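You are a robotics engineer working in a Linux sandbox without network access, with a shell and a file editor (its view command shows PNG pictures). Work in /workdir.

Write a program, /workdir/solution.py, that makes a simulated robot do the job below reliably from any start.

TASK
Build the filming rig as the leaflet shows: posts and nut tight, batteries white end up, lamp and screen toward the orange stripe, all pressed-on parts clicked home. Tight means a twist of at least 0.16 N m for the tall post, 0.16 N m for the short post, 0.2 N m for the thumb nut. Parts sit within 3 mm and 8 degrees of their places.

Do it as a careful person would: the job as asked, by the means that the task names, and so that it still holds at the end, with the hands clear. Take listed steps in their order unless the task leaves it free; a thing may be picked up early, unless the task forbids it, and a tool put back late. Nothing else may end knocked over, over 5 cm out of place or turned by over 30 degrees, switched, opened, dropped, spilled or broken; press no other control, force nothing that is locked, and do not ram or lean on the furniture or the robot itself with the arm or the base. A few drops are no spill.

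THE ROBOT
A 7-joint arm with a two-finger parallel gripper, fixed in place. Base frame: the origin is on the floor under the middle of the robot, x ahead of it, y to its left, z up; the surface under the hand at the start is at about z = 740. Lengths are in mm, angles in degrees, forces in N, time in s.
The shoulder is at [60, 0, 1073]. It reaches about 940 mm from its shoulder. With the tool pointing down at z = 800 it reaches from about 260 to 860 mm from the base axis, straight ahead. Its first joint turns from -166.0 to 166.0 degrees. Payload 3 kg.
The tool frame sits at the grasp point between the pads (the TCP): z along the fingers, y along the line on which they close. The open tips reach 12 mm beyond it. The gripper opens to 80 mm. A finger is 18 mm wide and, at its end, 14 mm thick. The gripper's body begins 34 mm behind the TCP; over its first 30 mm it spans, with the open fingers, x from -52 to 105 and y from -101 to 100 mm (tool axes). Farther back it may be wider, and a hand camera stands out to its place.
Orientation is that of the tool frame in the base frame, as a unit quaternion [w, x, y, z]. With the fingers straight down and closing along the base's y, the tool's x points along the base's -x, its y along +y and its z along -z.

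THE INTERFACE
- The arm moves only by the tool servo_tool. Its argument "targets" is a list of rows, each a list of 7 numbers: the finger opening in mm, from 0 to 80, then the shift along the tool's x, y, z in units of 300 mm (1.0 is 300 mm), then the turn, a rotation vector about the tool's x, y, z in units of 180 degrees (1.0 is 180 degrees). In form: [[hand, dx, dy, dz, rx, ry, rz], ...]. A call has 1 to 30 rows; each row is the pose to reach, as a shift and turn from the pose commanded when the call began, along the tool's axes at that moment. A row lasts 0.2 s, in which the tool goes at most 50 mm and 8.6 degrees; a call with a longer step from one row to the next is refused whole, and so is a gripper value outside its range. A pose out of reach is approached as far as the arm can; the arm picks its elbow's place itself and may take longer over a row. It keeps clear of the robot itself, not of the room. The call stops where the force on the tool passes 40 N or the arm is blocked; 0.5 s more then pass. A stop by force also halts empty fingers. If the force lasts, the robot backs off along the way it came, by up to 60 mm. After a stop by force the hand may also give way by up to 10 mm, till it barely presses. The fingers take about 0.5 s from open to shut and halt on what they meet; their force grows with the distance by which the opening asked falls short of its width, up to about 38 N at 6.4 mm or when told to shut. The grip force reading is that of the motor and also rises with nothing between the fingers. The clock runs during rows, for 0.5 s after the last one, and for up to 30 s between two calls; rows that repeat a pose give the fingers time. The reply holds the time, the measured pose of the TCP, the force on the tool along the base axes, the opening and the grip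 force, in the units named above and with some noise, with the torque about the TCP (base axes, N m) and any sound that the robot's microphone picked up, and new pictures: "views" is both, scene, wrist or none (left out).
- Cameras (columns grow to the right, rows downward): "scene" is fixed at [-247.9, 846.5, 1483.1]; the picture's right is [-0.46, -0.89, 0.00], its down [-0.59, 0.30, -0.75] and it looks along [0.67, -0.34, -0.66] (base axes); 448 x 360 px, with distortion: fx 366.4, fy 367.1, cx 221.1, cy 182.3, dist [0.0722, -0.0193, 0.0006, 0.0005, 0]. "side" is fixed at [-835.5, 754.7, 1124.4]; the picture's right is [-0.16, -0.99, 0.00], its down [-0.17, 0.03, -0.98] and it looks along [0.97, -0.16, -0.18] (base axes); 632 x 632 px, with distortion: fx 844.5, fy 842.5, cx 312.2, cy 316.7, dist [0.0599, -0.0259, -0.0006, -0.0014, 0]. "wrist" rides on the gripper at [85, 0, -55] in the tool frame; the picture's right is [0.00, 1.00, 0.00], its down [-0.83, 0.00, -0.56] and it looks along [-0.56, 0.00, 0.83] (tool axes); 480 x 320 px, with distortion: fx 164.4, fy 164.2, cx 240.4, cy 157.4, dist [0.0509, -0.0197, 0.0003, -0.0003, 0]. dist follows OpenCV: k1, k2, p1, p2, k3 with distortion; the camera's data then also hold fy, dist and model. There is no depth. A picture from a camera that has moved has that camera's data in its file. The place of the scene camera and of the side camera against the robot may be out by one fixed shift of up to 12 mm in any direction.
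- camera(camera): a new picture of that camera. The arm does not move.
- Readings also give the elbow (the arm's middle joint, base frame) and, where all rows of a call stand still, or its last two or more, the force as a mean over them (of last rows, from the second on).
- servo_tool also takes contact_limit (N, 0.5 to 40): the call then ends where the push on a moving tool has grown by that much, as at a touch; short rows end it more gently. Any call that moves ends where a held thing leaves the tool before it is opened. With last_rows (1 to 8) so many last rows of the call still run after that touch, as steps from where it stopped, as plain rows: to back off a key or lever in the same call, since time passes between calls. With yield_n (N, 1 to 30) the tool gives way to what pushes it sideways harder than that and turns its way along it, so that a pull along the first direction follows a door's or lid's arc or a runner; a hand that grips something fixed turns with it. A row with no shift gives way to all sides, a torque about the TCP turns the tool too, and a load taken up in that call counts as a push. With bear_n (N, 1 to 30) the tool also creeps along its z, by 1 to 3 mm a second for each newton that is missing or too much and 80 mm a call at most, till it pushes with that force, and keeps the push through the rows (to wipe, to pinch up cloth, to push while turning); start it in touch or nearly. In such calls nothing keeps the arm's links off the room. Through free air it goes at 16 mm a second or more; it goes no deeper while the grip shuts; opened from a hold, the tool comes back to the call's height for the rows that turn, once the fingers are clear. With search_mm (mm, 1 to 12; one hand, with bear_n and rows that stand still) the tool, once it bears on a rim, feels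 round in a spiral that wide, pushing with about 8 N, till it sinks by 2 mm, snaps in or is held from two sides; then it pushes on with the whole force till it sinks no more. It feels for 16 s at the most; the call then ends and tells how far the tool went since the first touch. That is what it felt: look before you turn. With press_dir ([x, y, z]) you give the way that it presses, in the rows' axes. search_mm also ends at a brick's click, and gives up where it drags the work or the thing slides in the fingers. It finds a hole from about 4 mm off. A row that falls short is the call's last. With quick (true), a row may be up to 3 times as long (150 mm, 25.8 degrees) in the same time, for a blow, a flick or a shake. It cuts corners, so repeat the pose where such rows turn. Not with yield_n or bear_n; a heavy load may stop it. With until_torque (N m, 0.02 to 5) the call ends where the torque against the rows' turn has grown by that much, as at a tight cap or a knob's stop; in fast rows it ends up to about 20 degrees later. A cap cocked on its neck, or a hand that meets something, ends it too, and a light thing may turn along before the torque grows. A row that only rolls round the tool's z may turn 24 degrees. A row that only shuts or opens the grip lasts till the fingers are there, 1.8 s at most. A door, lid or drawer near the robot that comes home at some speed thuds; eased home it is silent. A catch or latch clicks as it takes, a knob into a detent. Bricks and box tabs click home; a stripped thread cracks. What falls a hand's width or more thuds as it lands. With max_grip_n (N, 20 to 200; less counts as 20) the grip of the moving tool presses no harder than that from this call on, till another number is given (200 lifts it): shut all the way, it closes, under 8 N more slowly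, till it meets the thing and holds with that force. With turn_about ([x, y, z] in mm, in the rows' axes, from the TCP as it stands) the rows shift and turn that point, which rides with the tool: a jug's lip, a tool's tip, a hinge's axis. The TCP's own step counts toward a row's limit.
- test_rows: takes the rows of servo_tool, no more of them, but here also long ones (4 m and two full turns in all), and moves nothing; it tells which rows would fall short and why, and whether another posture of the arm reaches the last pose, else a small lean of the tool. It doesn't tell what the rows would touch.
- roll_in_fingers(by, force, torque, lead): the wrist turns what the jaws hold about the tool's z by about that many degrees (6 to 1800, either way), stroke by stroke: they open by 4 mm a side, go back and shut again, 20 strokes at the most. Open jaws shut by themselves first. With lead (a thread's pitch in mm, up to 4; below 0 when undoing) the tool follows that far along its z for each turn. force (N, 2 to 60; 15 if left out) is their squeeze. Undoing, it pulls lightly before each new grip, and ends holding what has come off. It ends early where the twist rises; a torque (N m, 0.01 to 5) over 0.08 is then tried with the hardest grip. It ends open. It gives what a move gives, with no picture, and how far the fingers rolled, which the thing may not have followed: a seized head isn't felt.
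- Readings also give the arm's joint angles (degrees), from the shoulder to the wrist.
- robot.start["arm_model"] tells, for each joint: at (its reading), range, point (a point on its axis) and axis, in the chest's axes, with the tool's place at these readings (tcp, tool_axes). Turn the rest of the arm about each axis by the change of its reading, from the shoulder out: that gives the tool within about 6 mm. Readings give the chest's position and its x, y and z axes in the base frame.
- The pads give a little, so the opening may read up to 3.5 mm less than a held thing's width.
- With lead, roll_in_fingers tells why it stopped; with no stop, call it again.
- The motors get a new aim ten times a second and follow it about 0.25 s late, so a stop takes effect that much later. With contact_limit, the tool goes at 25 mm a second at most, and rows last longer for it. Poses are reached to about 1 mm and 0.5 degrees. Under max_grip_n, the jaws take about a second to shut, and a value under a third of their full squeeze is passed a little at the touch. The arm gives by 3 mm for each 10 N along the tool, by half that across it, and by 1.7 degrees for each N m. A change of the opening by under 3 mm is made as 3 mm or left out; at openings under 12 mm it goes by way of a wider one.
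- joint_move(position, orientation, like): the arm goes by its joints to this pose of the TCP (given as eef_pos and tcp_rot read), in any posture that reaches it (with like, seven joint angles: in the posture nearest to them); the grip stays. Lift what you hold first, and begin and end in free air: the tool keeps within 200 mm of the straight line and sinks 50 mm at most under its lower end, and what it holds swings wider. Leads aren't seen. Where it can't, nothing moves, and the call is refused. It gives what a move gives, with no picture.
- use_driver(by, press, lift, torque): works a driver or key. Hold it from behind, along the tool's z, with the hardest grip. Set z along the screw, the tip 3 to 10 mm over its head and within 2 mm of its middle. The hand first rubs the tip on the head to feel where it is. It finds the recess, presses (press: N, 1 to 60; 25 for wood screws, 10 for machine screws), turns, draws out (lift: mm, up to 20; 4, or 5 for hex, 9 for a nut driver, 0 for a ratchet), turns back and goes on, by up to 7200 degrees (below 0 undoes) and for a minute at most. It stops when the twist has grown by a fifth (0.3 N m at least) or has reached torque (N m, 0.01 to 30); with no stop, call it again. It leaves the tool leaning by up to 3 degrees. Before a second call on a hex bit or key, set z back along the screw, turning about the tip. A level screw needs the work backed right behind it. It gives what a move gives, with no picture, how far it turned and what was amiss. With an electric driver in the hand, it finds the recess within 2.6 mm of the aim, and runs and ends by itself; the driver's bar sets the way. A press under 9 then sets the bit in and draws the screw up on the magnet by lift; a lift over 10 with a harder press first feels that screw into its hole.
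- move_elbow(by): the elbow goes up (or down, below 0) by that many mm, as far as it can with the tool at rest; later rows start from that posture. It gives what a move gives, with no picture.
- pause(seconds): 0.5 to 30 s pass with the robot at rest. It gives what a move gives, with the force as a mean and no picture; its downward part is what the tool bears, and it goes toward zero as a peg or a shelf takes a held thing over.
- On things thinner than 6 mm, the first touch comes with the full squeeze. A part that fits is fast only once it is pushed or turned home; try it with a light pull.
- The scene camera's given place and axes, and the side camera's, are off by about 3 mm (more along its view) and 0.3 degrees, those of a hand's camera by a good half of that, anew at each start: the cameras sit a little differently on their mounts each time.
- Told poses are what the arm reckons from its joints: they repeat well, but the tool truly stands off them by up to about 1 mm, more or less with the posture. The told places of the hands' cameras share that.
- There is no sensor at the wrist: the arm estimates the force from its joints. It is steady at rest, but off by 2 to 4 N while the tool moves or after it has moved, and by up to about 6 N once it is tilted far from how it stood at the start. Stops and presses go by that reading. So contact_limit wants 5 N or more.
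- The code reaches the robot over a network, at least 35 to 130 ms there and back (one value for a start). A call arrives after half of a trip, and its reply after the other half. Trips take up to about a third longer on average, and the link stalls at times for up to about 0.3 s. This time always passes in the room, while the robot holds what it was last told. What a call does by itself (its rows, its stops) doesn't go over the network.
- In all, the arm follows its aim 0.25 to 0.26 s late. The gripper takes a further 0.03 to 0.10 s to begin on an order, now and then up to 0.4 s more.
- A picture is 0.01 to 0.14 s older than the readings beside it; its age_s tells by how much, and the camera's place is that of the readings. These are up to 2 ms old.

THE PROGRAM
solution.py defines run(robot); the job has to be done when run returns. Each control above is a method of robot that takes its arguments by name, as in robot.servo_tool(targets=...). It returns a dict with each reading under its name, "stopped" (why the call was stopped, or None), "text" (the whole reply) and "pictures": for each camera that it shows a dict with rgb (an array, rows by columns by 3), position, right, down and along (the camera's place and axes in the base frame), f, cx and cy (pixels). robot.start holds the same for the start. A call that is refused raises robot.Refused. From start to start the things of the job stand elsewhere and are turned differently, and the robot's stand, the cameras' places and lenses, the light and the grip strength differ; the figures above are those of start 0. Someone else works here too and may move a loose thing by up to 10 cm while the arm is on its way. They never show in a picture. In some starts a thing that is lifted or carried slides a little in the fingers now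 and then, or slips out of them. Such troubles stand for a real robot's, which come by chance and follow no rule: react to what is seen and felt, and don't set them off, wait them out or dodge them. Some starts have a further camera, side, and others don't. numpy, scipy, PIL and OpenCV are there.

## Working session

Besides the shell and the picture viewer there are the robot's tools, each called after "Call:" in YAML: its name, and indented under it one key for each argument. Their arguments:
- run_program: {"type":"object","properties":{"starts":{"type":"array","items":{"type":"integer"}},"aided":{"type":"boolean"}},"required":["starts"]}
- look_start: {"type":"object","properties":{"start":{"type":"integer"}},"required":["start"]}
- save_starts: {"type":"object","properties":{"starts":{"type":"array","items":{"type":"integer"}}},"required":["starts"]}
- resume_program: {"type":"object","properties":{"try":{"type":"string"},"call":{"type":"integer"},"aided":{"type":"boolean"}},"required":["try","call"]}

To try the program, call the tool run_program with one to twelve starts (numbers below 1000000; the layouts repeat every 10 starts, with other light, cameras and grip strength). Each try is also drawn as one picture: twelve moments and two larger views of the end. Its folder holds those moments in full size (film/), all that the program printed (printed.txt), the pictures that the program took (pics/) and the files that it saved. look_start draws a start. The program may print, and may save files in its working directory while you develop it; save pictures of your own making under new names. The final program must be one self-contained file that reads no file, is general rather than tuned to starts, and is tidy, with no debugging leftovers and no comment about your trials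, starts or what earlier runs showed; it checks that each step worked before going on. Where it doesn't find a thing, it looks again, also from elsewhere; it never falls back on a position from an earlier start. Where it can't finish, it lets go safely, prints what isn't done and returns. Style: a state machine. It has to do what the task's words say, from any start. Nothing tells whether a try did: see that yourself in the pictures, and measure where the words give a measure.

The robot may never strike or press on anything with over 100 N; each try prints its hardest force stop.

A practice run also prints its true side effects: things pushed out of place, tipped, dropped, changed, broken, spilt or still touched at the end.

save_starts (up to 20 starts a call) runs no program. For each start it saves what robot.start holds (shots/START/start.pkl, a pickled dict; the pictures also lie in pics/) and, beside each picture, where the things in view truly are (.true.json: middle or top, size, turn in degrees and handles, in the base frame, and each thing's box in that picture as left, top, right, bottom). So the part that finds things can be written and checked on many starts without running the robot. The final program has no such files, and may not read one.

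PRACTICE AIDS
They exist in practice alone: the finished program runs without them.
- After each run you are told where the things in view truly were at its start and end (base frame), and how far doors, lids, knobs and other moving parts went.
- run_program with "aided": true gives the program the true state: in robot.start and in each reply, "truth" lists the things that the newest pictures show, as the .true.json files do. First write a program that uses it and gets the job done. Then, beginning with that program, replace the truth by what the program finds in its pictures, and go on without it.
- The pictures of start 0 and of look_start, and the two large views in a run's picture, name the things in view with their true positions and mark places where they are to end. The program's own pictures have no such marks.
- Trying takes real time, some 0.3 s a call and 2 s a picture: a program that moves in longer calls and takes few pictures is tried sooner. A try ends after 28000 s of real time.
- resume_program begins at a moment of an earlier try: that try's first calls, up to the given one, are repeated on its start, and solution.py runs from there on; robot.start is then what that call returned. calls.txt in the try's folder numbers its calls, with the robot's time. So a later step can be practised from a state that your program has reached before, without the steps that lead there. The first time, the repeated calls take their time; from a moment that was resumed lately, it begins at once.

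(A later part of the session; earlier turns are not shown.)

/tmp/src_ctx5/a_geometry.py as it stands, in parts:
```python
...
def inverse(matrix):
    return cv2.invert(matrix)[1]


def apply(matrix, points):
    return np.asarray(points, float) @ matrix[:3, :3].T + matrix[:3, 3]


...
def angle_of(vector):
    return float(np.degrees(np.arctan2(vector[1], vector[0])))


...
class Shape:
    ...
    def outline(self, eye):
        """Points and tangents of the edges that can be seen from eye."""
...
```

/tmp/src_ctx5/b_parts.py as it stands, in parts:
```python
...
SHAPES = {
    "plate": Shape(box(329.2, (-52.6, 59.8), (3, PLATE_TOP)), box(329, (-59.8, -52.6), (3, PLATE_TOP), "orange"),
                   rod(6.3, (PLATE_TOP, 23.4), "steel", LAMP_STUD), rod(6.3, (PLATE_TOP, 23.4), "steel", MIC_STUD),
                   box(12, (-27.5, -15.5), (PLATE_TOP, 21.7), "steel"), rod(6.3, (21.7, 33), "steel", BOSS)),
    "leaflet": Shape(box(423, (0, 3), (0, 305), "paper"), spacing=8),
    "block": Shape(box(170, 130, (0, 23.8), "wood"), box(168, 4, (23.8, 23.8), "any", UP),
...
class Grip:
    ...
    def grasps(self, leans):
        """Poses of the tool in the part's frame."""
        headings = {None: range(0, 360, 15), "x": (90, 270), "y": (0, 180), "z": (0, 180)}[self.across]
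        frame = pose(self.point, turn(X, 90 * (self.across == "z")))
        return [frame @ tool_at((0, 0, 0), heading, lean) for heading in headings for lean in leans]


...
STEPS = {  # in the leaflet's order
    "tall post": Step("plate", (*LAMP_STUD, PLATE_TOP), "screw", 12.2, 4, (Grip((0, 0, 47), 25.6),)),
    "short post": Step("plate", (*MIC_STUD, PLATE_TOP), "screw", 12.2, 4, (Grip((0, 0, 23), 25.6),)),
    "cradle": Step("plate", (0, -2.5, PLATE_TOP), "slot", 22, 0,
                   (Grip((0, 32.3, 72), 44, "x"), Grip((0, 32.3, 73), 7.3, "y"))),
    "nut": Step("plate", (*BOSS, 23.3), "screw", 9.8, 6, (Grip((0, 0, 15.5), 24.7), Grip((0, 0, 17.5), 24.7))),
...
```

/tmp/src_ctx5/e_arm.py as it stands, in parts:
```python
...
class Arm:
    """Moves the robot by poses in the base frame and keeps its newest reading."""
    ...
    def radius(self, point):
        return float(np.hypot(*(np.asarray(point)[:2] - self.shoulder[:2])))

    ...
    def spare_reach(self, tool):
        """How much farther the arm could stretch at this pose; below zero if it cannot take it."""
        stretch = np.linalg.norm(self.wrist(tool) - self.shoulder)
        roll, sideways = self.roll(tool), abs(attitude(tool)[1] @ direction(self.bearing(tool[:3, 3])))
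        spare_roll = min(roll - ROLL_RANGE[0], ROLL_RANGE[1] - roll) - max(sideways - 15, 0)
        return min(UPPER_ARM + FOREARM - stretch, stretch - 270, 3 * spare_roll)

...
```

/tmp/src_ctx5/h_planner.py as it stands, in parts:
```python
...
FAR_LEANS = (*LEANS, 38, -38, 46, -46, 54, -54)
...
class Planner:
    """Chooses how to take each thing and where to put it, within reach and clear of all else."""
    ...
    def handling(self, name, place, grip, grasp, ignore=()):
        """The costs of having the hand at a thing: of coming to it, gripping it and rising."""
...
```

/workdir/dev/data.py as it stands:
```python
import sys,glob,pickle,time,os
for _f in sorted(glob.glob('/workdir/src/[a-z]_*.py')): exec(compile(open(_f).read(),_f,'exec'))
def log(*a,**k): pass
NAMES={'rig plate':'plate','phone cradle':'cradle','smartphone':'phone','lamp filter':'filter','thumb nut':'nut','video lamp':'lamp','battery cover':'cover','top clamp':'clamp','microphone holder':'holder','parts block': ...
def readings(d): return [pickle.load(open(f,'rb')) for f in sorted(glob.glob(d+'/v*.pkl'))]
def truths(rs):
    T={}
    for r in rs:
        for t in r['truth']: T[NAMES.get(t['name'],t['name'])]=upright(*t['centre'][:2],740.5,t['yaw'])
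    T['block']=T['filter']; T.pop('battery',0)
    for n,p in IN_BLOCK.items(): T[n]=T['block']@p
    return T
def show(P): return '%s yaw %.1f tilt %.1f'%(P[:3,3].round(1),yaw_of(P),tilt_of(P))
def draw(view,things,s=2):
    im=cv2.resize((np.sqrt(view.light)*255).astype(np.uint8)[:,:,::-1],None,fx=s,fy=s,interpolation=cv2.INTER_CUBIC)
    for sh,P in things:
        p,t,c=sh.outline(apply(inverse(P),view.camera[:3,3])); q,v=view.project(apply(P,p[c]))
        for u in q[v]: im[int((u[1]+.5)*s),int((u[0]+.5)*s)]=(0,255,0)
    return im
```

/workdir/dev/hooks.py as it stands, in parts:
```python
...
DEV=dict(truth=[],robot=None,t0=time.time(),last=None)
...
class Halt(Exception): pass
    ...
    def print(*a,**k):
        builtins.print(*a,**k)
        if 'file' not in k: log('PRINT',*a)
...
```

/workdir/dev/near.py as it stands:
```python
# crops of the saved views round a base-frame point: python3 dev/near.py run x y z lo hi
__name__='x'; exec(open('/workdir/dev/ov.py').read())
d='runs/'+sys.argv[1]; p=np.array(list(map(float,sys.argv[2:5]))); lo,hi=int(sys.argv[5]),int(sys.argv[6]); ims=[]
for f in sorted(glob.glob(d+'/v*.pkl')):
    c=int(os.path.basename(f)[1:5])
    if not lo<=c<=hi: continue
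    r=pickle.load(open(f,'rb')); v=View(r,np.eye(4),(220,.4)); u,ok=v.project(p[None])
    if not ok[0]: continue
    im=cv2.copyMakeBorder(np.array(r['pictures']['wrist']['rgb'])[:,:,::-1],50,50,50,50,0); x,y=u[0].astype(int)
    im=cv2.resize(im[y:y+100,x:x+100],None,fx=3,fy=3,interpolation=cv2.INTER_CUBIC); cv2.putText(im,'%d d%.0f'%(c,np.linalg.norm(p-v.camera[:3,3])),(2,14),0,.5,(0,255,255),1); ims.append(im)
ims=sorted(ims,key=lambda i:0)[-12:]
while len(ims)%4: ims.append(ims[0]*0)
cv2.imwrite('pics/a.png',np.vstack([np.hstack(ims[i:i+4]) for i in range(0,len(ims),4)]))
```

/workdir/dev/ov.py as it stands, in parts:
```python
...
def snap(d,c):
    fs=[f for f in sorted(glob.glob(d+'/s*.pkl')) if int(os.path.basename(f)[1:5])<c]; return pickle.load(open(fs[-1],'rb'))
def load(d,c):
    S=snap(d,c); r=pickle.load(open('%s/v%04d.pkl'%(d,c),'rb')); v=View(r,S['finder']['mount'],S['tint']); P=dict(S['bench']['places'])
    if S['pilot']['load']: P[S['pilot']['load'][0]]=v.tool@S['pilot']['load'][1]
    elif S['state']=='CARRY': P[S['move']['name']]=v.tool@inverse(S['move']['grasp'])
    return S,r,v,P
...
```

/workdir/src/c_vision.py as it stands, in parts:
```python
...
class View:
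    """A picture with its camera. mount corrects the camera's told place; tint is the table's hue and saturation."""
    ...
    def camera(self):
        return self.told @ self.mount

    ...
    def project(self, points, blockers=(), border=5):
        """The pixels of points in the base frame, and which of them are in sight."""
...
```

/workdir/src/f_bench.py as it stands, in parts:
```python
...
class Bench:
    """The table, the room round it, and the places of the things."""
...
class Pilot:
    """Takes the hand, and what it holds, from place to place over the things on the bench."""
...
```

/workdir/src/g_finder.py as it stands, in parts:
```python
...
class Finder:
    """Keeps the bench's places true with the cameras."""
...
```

```bash
cd /workdir; export OMP_NUM_THREADS=1 OPENBLAS_NUM_THREADS=1; cat > dev/st.py <<'E'
# loads a snapshot for offline planning: exec(open('dev/st.py').read()); arm,b,pl,pi,F=state(run,call)
__n=__name__; __name__='x'; exec(open('/workdir/dev/ov.py').read()); exec(open('/workdir/dev/hooks.py').read()); __name__=__n
def log(*a): print(*a)
def state(run,c):
    S=snap('runs/'+run,c+1); b=Bench(S['bench']['shoulder']); vars(b).update(S['bench']); arm=Arm.__new__(Arm); vars(arm).update(S['arm'])
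    pl=Planner(arm,b); vars(pl).update(S['planner']); pi=Pilot(arm,b); pi.load=S['pilot']['load']; F=Finder.__new__(Finder); vars(F).update(S['finder'],arm=arm,bench=b,pilot=pi)
    return arm,b,pl,pi,F
def view(run,c,F=None):
    S,r,v,P=load('runs/'+run,c); DEV['truth']=r.get('truth',[]); return v
def costs(c): return {k:round(float(v),1) for k,v in c.items() if v>.5}
E
grep -v '==' runs/039_start62/log.txt | head -16 | cut -c1-130; python3 - <<'E'
exec(open('/workdir/dev/st.py').read())
arm,b,pl,pi,F=state('039_start62',45); print(arm.shoulder)
n='tall post'; print(pl.spare_reach('plate',b.places['plate']),pl.spare_reach(n,b.places[n]),arm.radius(b.places[n][:3,3]))
g=STEPS[n].grips[0]
for lean in FAR_LEANS:
    c=[pl.handling(n,b.places[n],g,x) for x in g.grasps([lean])]; c.sort(key=lambda c:(sum(v==np.inf for v in c.values())+5*(c['reach']==np.inf),c.total())); print(lean,costs(c[0]),costs(c[1]))
E
```

```text
#21 search plate 0.44:0.44 0.20 0.12 0.23 0.14 0.10 0.21 0.04 0.07 0.09 0.11 0.09 ERR(0.3 -1.1 1.0 y-0.8)
#21 search leaflet 0.45:0.45 0.10 0.24 0.24 0.13 0.17 0.26 0.06 0.29 0.22 0.24 0.18 
#45 mount [ 0.31  0.71 -1.91] table 739.44
#45 search block 0.43:0.16 0.43 0.04 0.05 0.04 0.03 0.04 0.07 0.02 0.03 0.04 0.04 
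#45 search lamp 0.48:0.48 0.01 0.42 0.00 0.01 0.01 0.00 0.00 0.01 0.00 0.00 0.00 ERR(-0.5 -0.1 0.0 y0.2)
#45 search cradle 0.54:0.54 0.01 0.00 0.00 0.00 0.01 0.01 0.00 0.00 0.00 0.00 0.09 ERR(-1.4 -1.1 -0.9 y0.4)
#45 search nut 0.41:0.38 ERR(-0.1 -0.4 -0.5)
#45 search short post 0.48:0.48 0.03 ERR(-0.3 -0.7 -0.7)
#45 search holder 0.65:0.65 0.08 0.03 0.04 0.06 0.03 0.05 0.04 0.02 0.01 0.16 0.05 ERR(-0.3 -0.0 -0.0)
#45 search cover 0.53:0.27 0.22 0.53 0.30 0.29 0.30 0.53 0.31 0.31 0.05 0.30 0.29 ERR(-0.4 0.9 -0.7 y-0.2)
#45 search windscreen 0.42:0.42 0.08 0.01 0.07 0.03 0.00 0.02 0.07 0.03 0.00 0.05 0.03 ERR(0.2 0.4 -0.8)
#45 search clamp 0.51:0.51 0.36 0.21 0.13 0.00 0.00 0.00 0.00 0.01 0.00 0.00 0.00 ERR(-0.8 -0.1 -0.5 y0.0)
#45 search tall post 0.76:0.54 0.05 0.06 0.22 0.07 0.11 0.76 0.15 0.09 0.23 0.07 0.17 ERR(97.7 124.3 -0.2)
#45 mount [ 0.69  1.26 -1.55] table 740.51
#45 PRINT tall post, plan: no way to go on was found
#45 PRINT tall post, plan: no way to go on was found
[  60.1    0.  1073. ]
44.74811252218035 -216.97171603317815 1021.0761971358357
0 {'reach': inf} {'reach': inf}
8 {'reach': inf} {'reach': inf}
-8 {'reach': inf} {'reach': inf}
15 {'reach': inf} {'reach': inf}
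-15 {'reach': inf} {'reach': inf}
22 {'reach': inf} {'reach': inf}
-22 {'reach': inf} {'reach': inf}
30 {'reach': inf} {'reach': inf}
-30 {'reach': inf} {'reach': inf}
38 {'reach': inf} {'reach': inf}
-38 {'reach': inf} {'reach': inf}
46 {'reach': inf} {'reach': inf}
-46 {'reach': inf} {'reach': inf}
54 {'reach': inf} {'reach': inf}
-54 {'reach': inf} {'reach': inf}
```

```bash
cd /workdir; export OMP_NUM_THREADS=1 OPENBLAS_NUM_THREADS=1; grep -h 'mount' runs/03[4789]*/log.txt | awk 'NR%2==0' | cut -c1-60 | tr '\n' ';'; echo; grep mount runs/039_start65/log.txt; sed -n '/MOVE MOUNT cover/,/CHECK cover/p' runs/039_start64/log.txt | cut -c1-140;  sed -n '/MOVE MOUNT cover/,/CHECK cover/p' runs/039_start69/log.txt | cut -c1-140
```

```text
#45 mount [ 2.03  0.45 -3.34] table 740.39;#45 mount [ 0.67 -0.04  1.09] table 740.66;#45 mount [ 0.06  0.1  -0.94] table 740.33;#45 mount [ 3.53 -0.22 -0.32] table 740.47;#45 mount [-0.55  0.69  3.11] table 740.76;#45 mount [1.8  0.5  1.24] table 740.18;#45 mount [-2.04  0.6  -1.39] table 740.76;#45 mount [ 1.54 -0.53 -1.47] table 739.47;#45 mount [-0.37  1.    0.64] table 741.52;#45 mount [ 0.79 -2.29 -1.56] table 739.05;#45 mount [ 1.4  -1.35  3.48] table 740.15;#45 mount [-0.97 -2.05  1.57] table 739.91;#43 mount [ 0.29 -0.91 -3.94] table 740.82;#43 mount [1.87 0.79 0.73] table 740.52;#45 mount [ 1.02 -1.49  2.79] table 740.65;#45 mount [-0.49 -2.37 -0.15] table 740.24;#45 mount [ 0.02 -0.51  1.45] table 738.88;#45 mount [ 0.31  0.71 -1.91] table 739.44;#45 mount [-0.33  1.18  0.71] table 740.71;#43 mount [-0.24  0.51 -1.76] table 739.74;#45 mount [ 1.    0.06 -3.07] table 741.02;#43 mount [ 0.36  2.29 -1.03] table 741.04;#45 mount [-0.62 -1.01 -4.22] table 740.22;#45 mount [-2.23  0.73 -0.76] table 739.41;
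#45 mount [ 1.    0.06 -3.07] table 741.02
#45 mount [ 1.36  0.48 -2.87] table 741.74
#509 MOVE MOUNT cover (0, 0, 17.5) lean 0 {}
#511 refit cover s0.32 n186 c0.98 d(0.4 3.5 -0.0|-0.0 0.0 2.8) ERR(0.0 2.9 0.4 y4.1)
#517 gripped 60.4 [-0.2 -0.7 -0. ] [-2. -0.  0.]
#520 held cover s0.43 n129 c0.43 d(2.8 0.1 -1.2|0.2 0.6 -0.2) s0 0.37 w60.2 ERR(1.3 2.0 0.1 y-3.4 t1/0)
#520 refit plate s0.60 n1018 c0.80 d(0.2 0.1 -0.0|0.0 -0.0 0.1) ERR(-0.2 0.2 1.5 y0.3)
#520 refit lamp s0.49 n352 c0.70 d(0.1 0.3 0.0|0.0 -0.0 0.1) ERR(-0.2 1.0 -0.2 y0.6)
#526 lowered [0.1 0.8 1.6] [1. 3. 1.]
#531 HEARD snap
#531 pressed 9.0 [0.2 1.6 0.7] [ 2.  2. 12.] snap
#538 refit plate s0.54 n1589 c0.82 d(-0.1 -0.3 -0.0|0.0 0.0 0.1) ERR(-0.3 -0.1 1.5 y0.4)
#538 CHECK cover s0.55 n395 c0.92 d(-0.9 0.9 -0.0|-0.0 -0.0 2.7) ERR(-0.6 2.0 -0.7 y-0.6)
#482 MOVE MOUNT cover (0, 0, 17.5) lean 0 {}
#484 refit cover s0.29 n186 c0.98 d(-0.7 1.9 -0.0|-0.0 -0.0 4.0) ERR(-0.8 2.5 -0.1 y4.2)
#490 gripped 0.0 [ 0.1  0.5 -0.3] [ 2. -1.  1.]
#490 PRINT cover, grip: the fingers did not get the cover
#490 == RECOVER cover real 744s sim 1277
#496 refit plate s0.66 n1803 c0.84 d(-0.2 0.1 0.0|-0.0 -0.0 0.0) ERR(-0.6 -0.7 1.0 y0.0)
#505 lie cover 265 (211 616 r41) 0.03 0.04 0.01 0.01 0.09 0.01 0.00 0.03 0.00 0.01 0.01 0.00 0.08 0.00 0.01 0.02 0.02 0.01 0.01 0.01 0.01 0.
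#505 == PLAN cover real 761s sim 1309
#513 lie cover 2821 (211 616 r135) 0.71 0.71 0.39 0.39 0.31 0.13 0.23 0.18 0.15 0.16 0.21 0.24 0.31 0.12 0.22 0.18 0.06 0.03 0.04 0.04 0.05 
#521 lie cover 265 (188 681 r41) 0.37 0.37 0.14 0.12 0.16 0.05 0.05 0.14 0.18 0.18 0.05 0.10 0.16 0.04 0.14 0.05 0.02 0.02 0.04 0.01 0.01 0.
#521 MOVE MOUNT cover (0, 0, 17.5) lean 0 {}
#523 refit cover s0.30 n187 c0.98 d(-0.4 2.3 -0.0|-0.0 0.0 4.2) ERR(-0.7 2.0 -0.1 y3.6)
#529 gripped 60.1 [ 0.1 -0.2 -0.2] [ 1. -0.  0.]
#532 held cover s0.59 n128 c0.62 d(1.6 0.0 -0.9|-0.5 1.4 0.4) s0 0.51 w60.1 ERR(1.2 1.6 -0.5 y3.4)
#532 refit plate s0.59 n1053 c0.80 d(0.3 0.1 -0.0|0.0 -0.0 -0.0) ERR(-0.3 -0.7 1.0 y0.0)
#532 refit lamp s0.51 n369 c0.70 d(0.0 0.1 0.0|0.0 -0.0 -0.0) ERR(-0.1 -0.4 -0.7 y-0.1)
#538 lowered [0.3 0.7 1. ] [4. 2. 1.]
#544 HEARD snap
#544 pressed 11.0 [ 0.1 -1.5  0.1] [ 4.  2. 16.] snap
#551 refit plate s0.56 n1496 c0.84 d(-0.3 -0.2 -0.0|0.0 -0.0 0.1) ERR(-0.6 -0.8 1.0 y0.1)
#551 CHECK cover s0.58 n346 c0.92 d(-0.4 0.2 2.2|-0.0 -0.0 -2.3) ERR(-0.9 -0.3 1.1 y-0.2)
```

```bash
cd /workdir; export OMP_NUM_THREADS=1 OPENBLAS_NUM_THREADS=1; python3 dev/near.py 039_start62 550 896 776 0 45; cp pics/a.png /tmp/a1.png; python3 dev/ov.py 039_start64 511:cover 520:cover 039_start69 484:cover; python3 - <<'E'
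import cv2,numpy as np
a=cv2.imread('/tmp/a1.png')[:300]; b=cv2.imread('/workdir/pics/a.png'); a=cv2.copyMakeBorder(a,0,0,0,b.shape[1]-a.shape[1],0)
cv2.imwrite('/workdir/pics/a.png',np.vstack([a,b]))
E
```

```text
(no output)
```

View /workdir/pics/a.png

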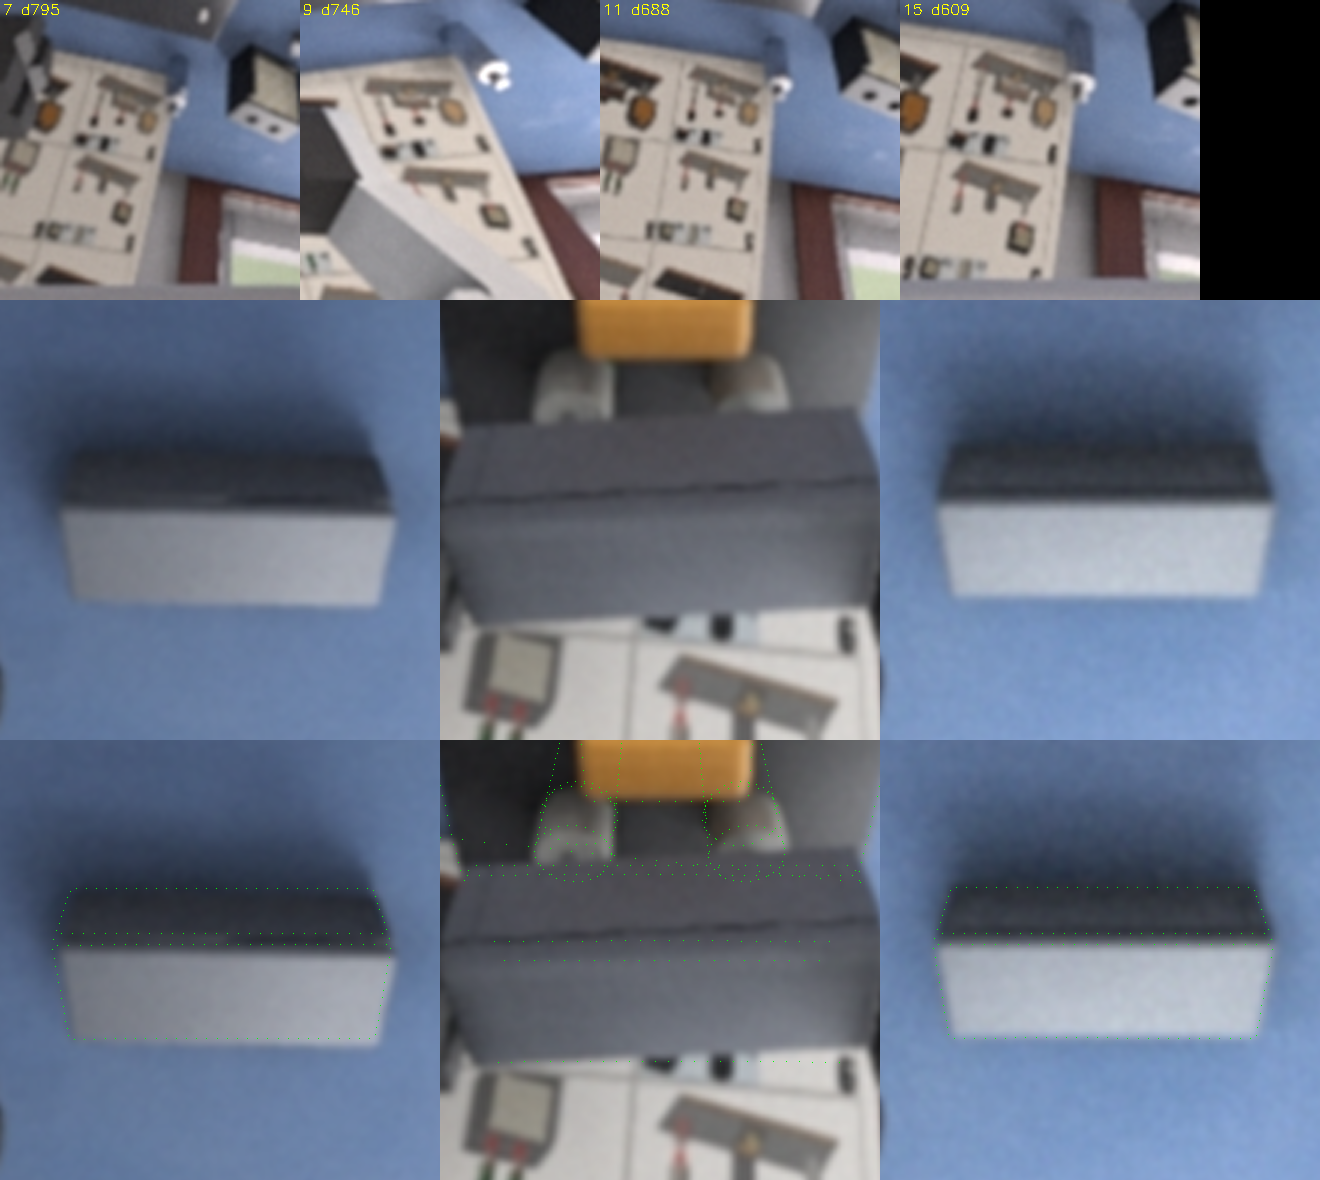

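```bash
cd /workdir; export OMP_NUM_THREADS=1 OPENBLAS_NUM_THREADS=1; sed -n '/MOVE MOUNT clamp/,/lowered/p' runs/039_start63/log.txt | head -6 | cut -c1-140; grep -h 'refit clamp\|held clamp\|CHECK clamp' runs/039_start6[0178]/log.txt | cut -c1-100; grep -h 'search clamp' runs/03[489]*/log.txt | cut -c1-44 | sed 's/.*clamp //' | tr '\n' ';'
```

```text
#527 MOVE MOUNT clamp (0, 0, 17) lean 0 {}
#529 refit clamp s0.64 n127 c0.86 d(1.0 -0.2 0.0|-0.0 -0.0 -0.2) ERR(0.3 0.1 0.7 y0.2)
#535 gripped 27.8 [-0.4  0.   0.1] [1. 1. 1.]
#539 held clamp s0.47 n73 c0.75 d(-0.9 0.1 -0.3|-0.0 0.3 0.0) s0 0.48 w27.8 ERR(0.4 0.4 0.0 y0.4)
#539 refit plate s0.58 n408 c0.71 d(0.4 -1.0 -0.0|0.0 -0.0 -0.0) ERR(-0.7 -1.3 1.6 y0.0)
#539 refit cradle s0.50 n246 c0.52 d(-0.3 -0.3 -0.0|0.0 -0.0 0.3) ERR(-1.7 -0.6 0.5 y0.7)
#524 refit clamp s0.87 n127 c0.88 d(-0.6 -0.2 0.0|-0.0 -0.0 -0.0) ERR(-0.6 -0.2 0.9 y0.5)
#531 held clamp s0.80 n82 c0.78 d(0.4 0.3 -0.4|-0.0 0.4 0.1) s0 0.78 w27.6 ERR(-0.1 -0.3 0.5 y0.4)
#551 CHECK clamp s0.85 n318 c0.86 d(0.1 0.7 -0.4|-0.0 -0.0 -0.6) ERR(0.1 0.2 1.1 y-0.7)
#584 refit clamp s0.85 n127 c0.66 d(-0.3 -0.1 0.0|-0.0 -0.0 -0.1) ERR(-1.9 -0.2 0.1 y0.7)
#592 held clamp s0.79 n74 c0.76 d(-1.0 0.6 -1.1|-0.1 0.4 0.1) s0 0.16 w27.6 ERR(-0.2 -0.2 -0.8 y0.5)
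#613 CHECK clamp s0.78 n319 c0.82 d(0.2 0.3 -0.7|-0.0 -0.0 -0.2) ERR(-1.1 -0.3 -0.1 y-0.5)
#481 refit clamp s0.80 n126 c0.63 d(-0.3 0.3 0.0|-0.0 0.0 0.3) ERR(-0.2 -0.9 1.3 y-0.1)
#490 held clamp s0.80 n80 c0.81 d(0.1 0.5 -0.6|-0.0 0.3 0.1) s0 0.79 w27.6 ERR(0.7 -1.1 0.8 y0.3)
#508 CHECK clamp s0.77 n317 c0.81 d(0.2 0.0 -0.2|-0.0 -0.0 -0.2) ERR(-0.6 -0.7 1.6 y-0.4)
#548 refit clamp s0.80 n125 c0.68 d(-0.8 0.2 0.0|-0.0 -0.0 0.2) ERR(-0.6 -0.2 0.5 y0.6)
#557 held clamp s0.83 n82 c0.85 d(0.4 0.2 -0.3|-0.0 0.5 0.1) s0 0.82 w27.7 ERR(0.2 -0.1 0.5 y-0.2)
#574 CHECK clamp s0.87 n317 c0.90 d(0.1 0.5 -0.5|-0.0 -0.0 -0.7) ERR(-0.1 -0.7 0.5 y-0.4)
0.56:0.14 0.56 0.28 0.15 0.;0.49:0.17 0.18 0.49 0.35 0.;0.50:0.50 0.18 0.34 0.19 0.;0.56:0.56 0.43 0.26 0.14 0.;0.55:0.16 0.17 0.55 0.35 0.;0.57:0.20 0.57 0.21 0.35 0.;0.62:0.62 0.43 0.19 0.14 0.;0.54:0.54 0.39 0.15 0.20 0.;0.55:0.55 0.41 0.22 0.00 0.;0.59:0.59 0.42 0.27 0.22 0.;0.61:0.61 0.47 0.18 0.24 0.;0.61:0.61 0.36 0.22 0.17 0.;0.54:0.54 0.39 0.24 0.06 0.;0.68:0.68 0.43 0.13 0.18 0.;0.61:0.61 0.43 0.22 0.26 0.;0.57:0.57 0.40 0.26 0.00 0.;0.63:0.63 0.41 0.27 0.22 0.;0.51:0.51 0.36 0.21 0.13 0.;0.48:0.48 0.36 0.00 0.00 0.;0.46:0.43 0.45 0.13 0.13 0;0.55:0.55 0.42 0.00 0.20 0.;0.51:0.51 0.36 0.00 0.16 0.;0.51:0.51 0.37 0.23 0.10 0.;0.67:0.67 0.46 0.15 0.22 0.;0.51:0.51 0.37 0.21 0.16 0.;
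```

```bash
cd /workdir; export OMP_NUM_THREADS=1 OPENBLAS_NUM_THREADS=1; grep -h 'search leaflet' runs/03[3489]*/log.txt | cut -d' ' -f4 | cut -c1-4 | tr '\n' ' '; python3 - <<'E'
exec(open('/workdir/dev/st.py').read())
import re
for d in sorted(glob.glob('runs/03[489]*')):
    fs=sorted(glob.glob(d+'/s*PLAN.pkl'))
    if not fs: continue
    P=pickle.load(open(fs[0],'rb'))['bench']['places']
    if 'leaflet' in P: R=inverse(P['plate'])@P['leaflet']; print(d[-2:],'(%.0f %.0f y%.0f)'%(*R[:2,3],angle_of(R[:3,0])),end=' ')
arm,b,pl,pi,F=state('039_start62',45)
ims=[]
for c in (9,11,17,29):
    r=pickle.load(open('runs/039_start62/v%04d.pkl'%c,'rb')); v=View(r,F.mount,F.tint); im=draw(v,[],1.3)
    for n in ('leaflet','tall post'):
        p,t,k=SHAPES[n].outline(apply(inverse(b.places[n]),v.camera[:3,3])); q,ok=v.project(apply(b.places[n],p[k]))
        for u in q[ok]: cv2.circle(im,(int(u[0]*1.3),int(u[1]*1.3)),1,(0,255,0),-1)
    ims.append(im)
cv2.imwrite('pics/a.png',np.vstack([np.hstack(ims[:2]),np.hstack(ims[2:])]))
E
```

```text
0.80 0.74 0.61 0.78 0.79 0.75 0.79 0.81 0.78 0.66 0.84 0.66 0.81 0.82 0.61 0.72 0.75 0.77 0.83 0.74 0.80 0.75 0.45 0.76 0.74 0.80 0.72 0.74 0.70 40 (-14 141 y-5) 42 (59 158 y1) 43 (-27 140 y-7) 44 (-28 149 y-8) 45 (-80 147 y7) 46 (-49 125 y2) 48 (4 163 y-7) 49 (-65 92 y2) 50 (-14 143 y-4) 52 (63 158 y1) 54 (-30 152 y-8) 55 (-82 148 y7) 57 (-15 104 y-3) 58 (10 163 y-7) 59 (-64 97 y2) 60 (-14 145 y-4) 61 (-64 105 y15) 62 (60 156 y0) 63 (-28 139 y-7) 64 (-34 147 y-8) 65 (-82 149 y7) 67 (-15 101 y-3) 68 (8 163 y-8) 69 (-68 93 y2) 
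```

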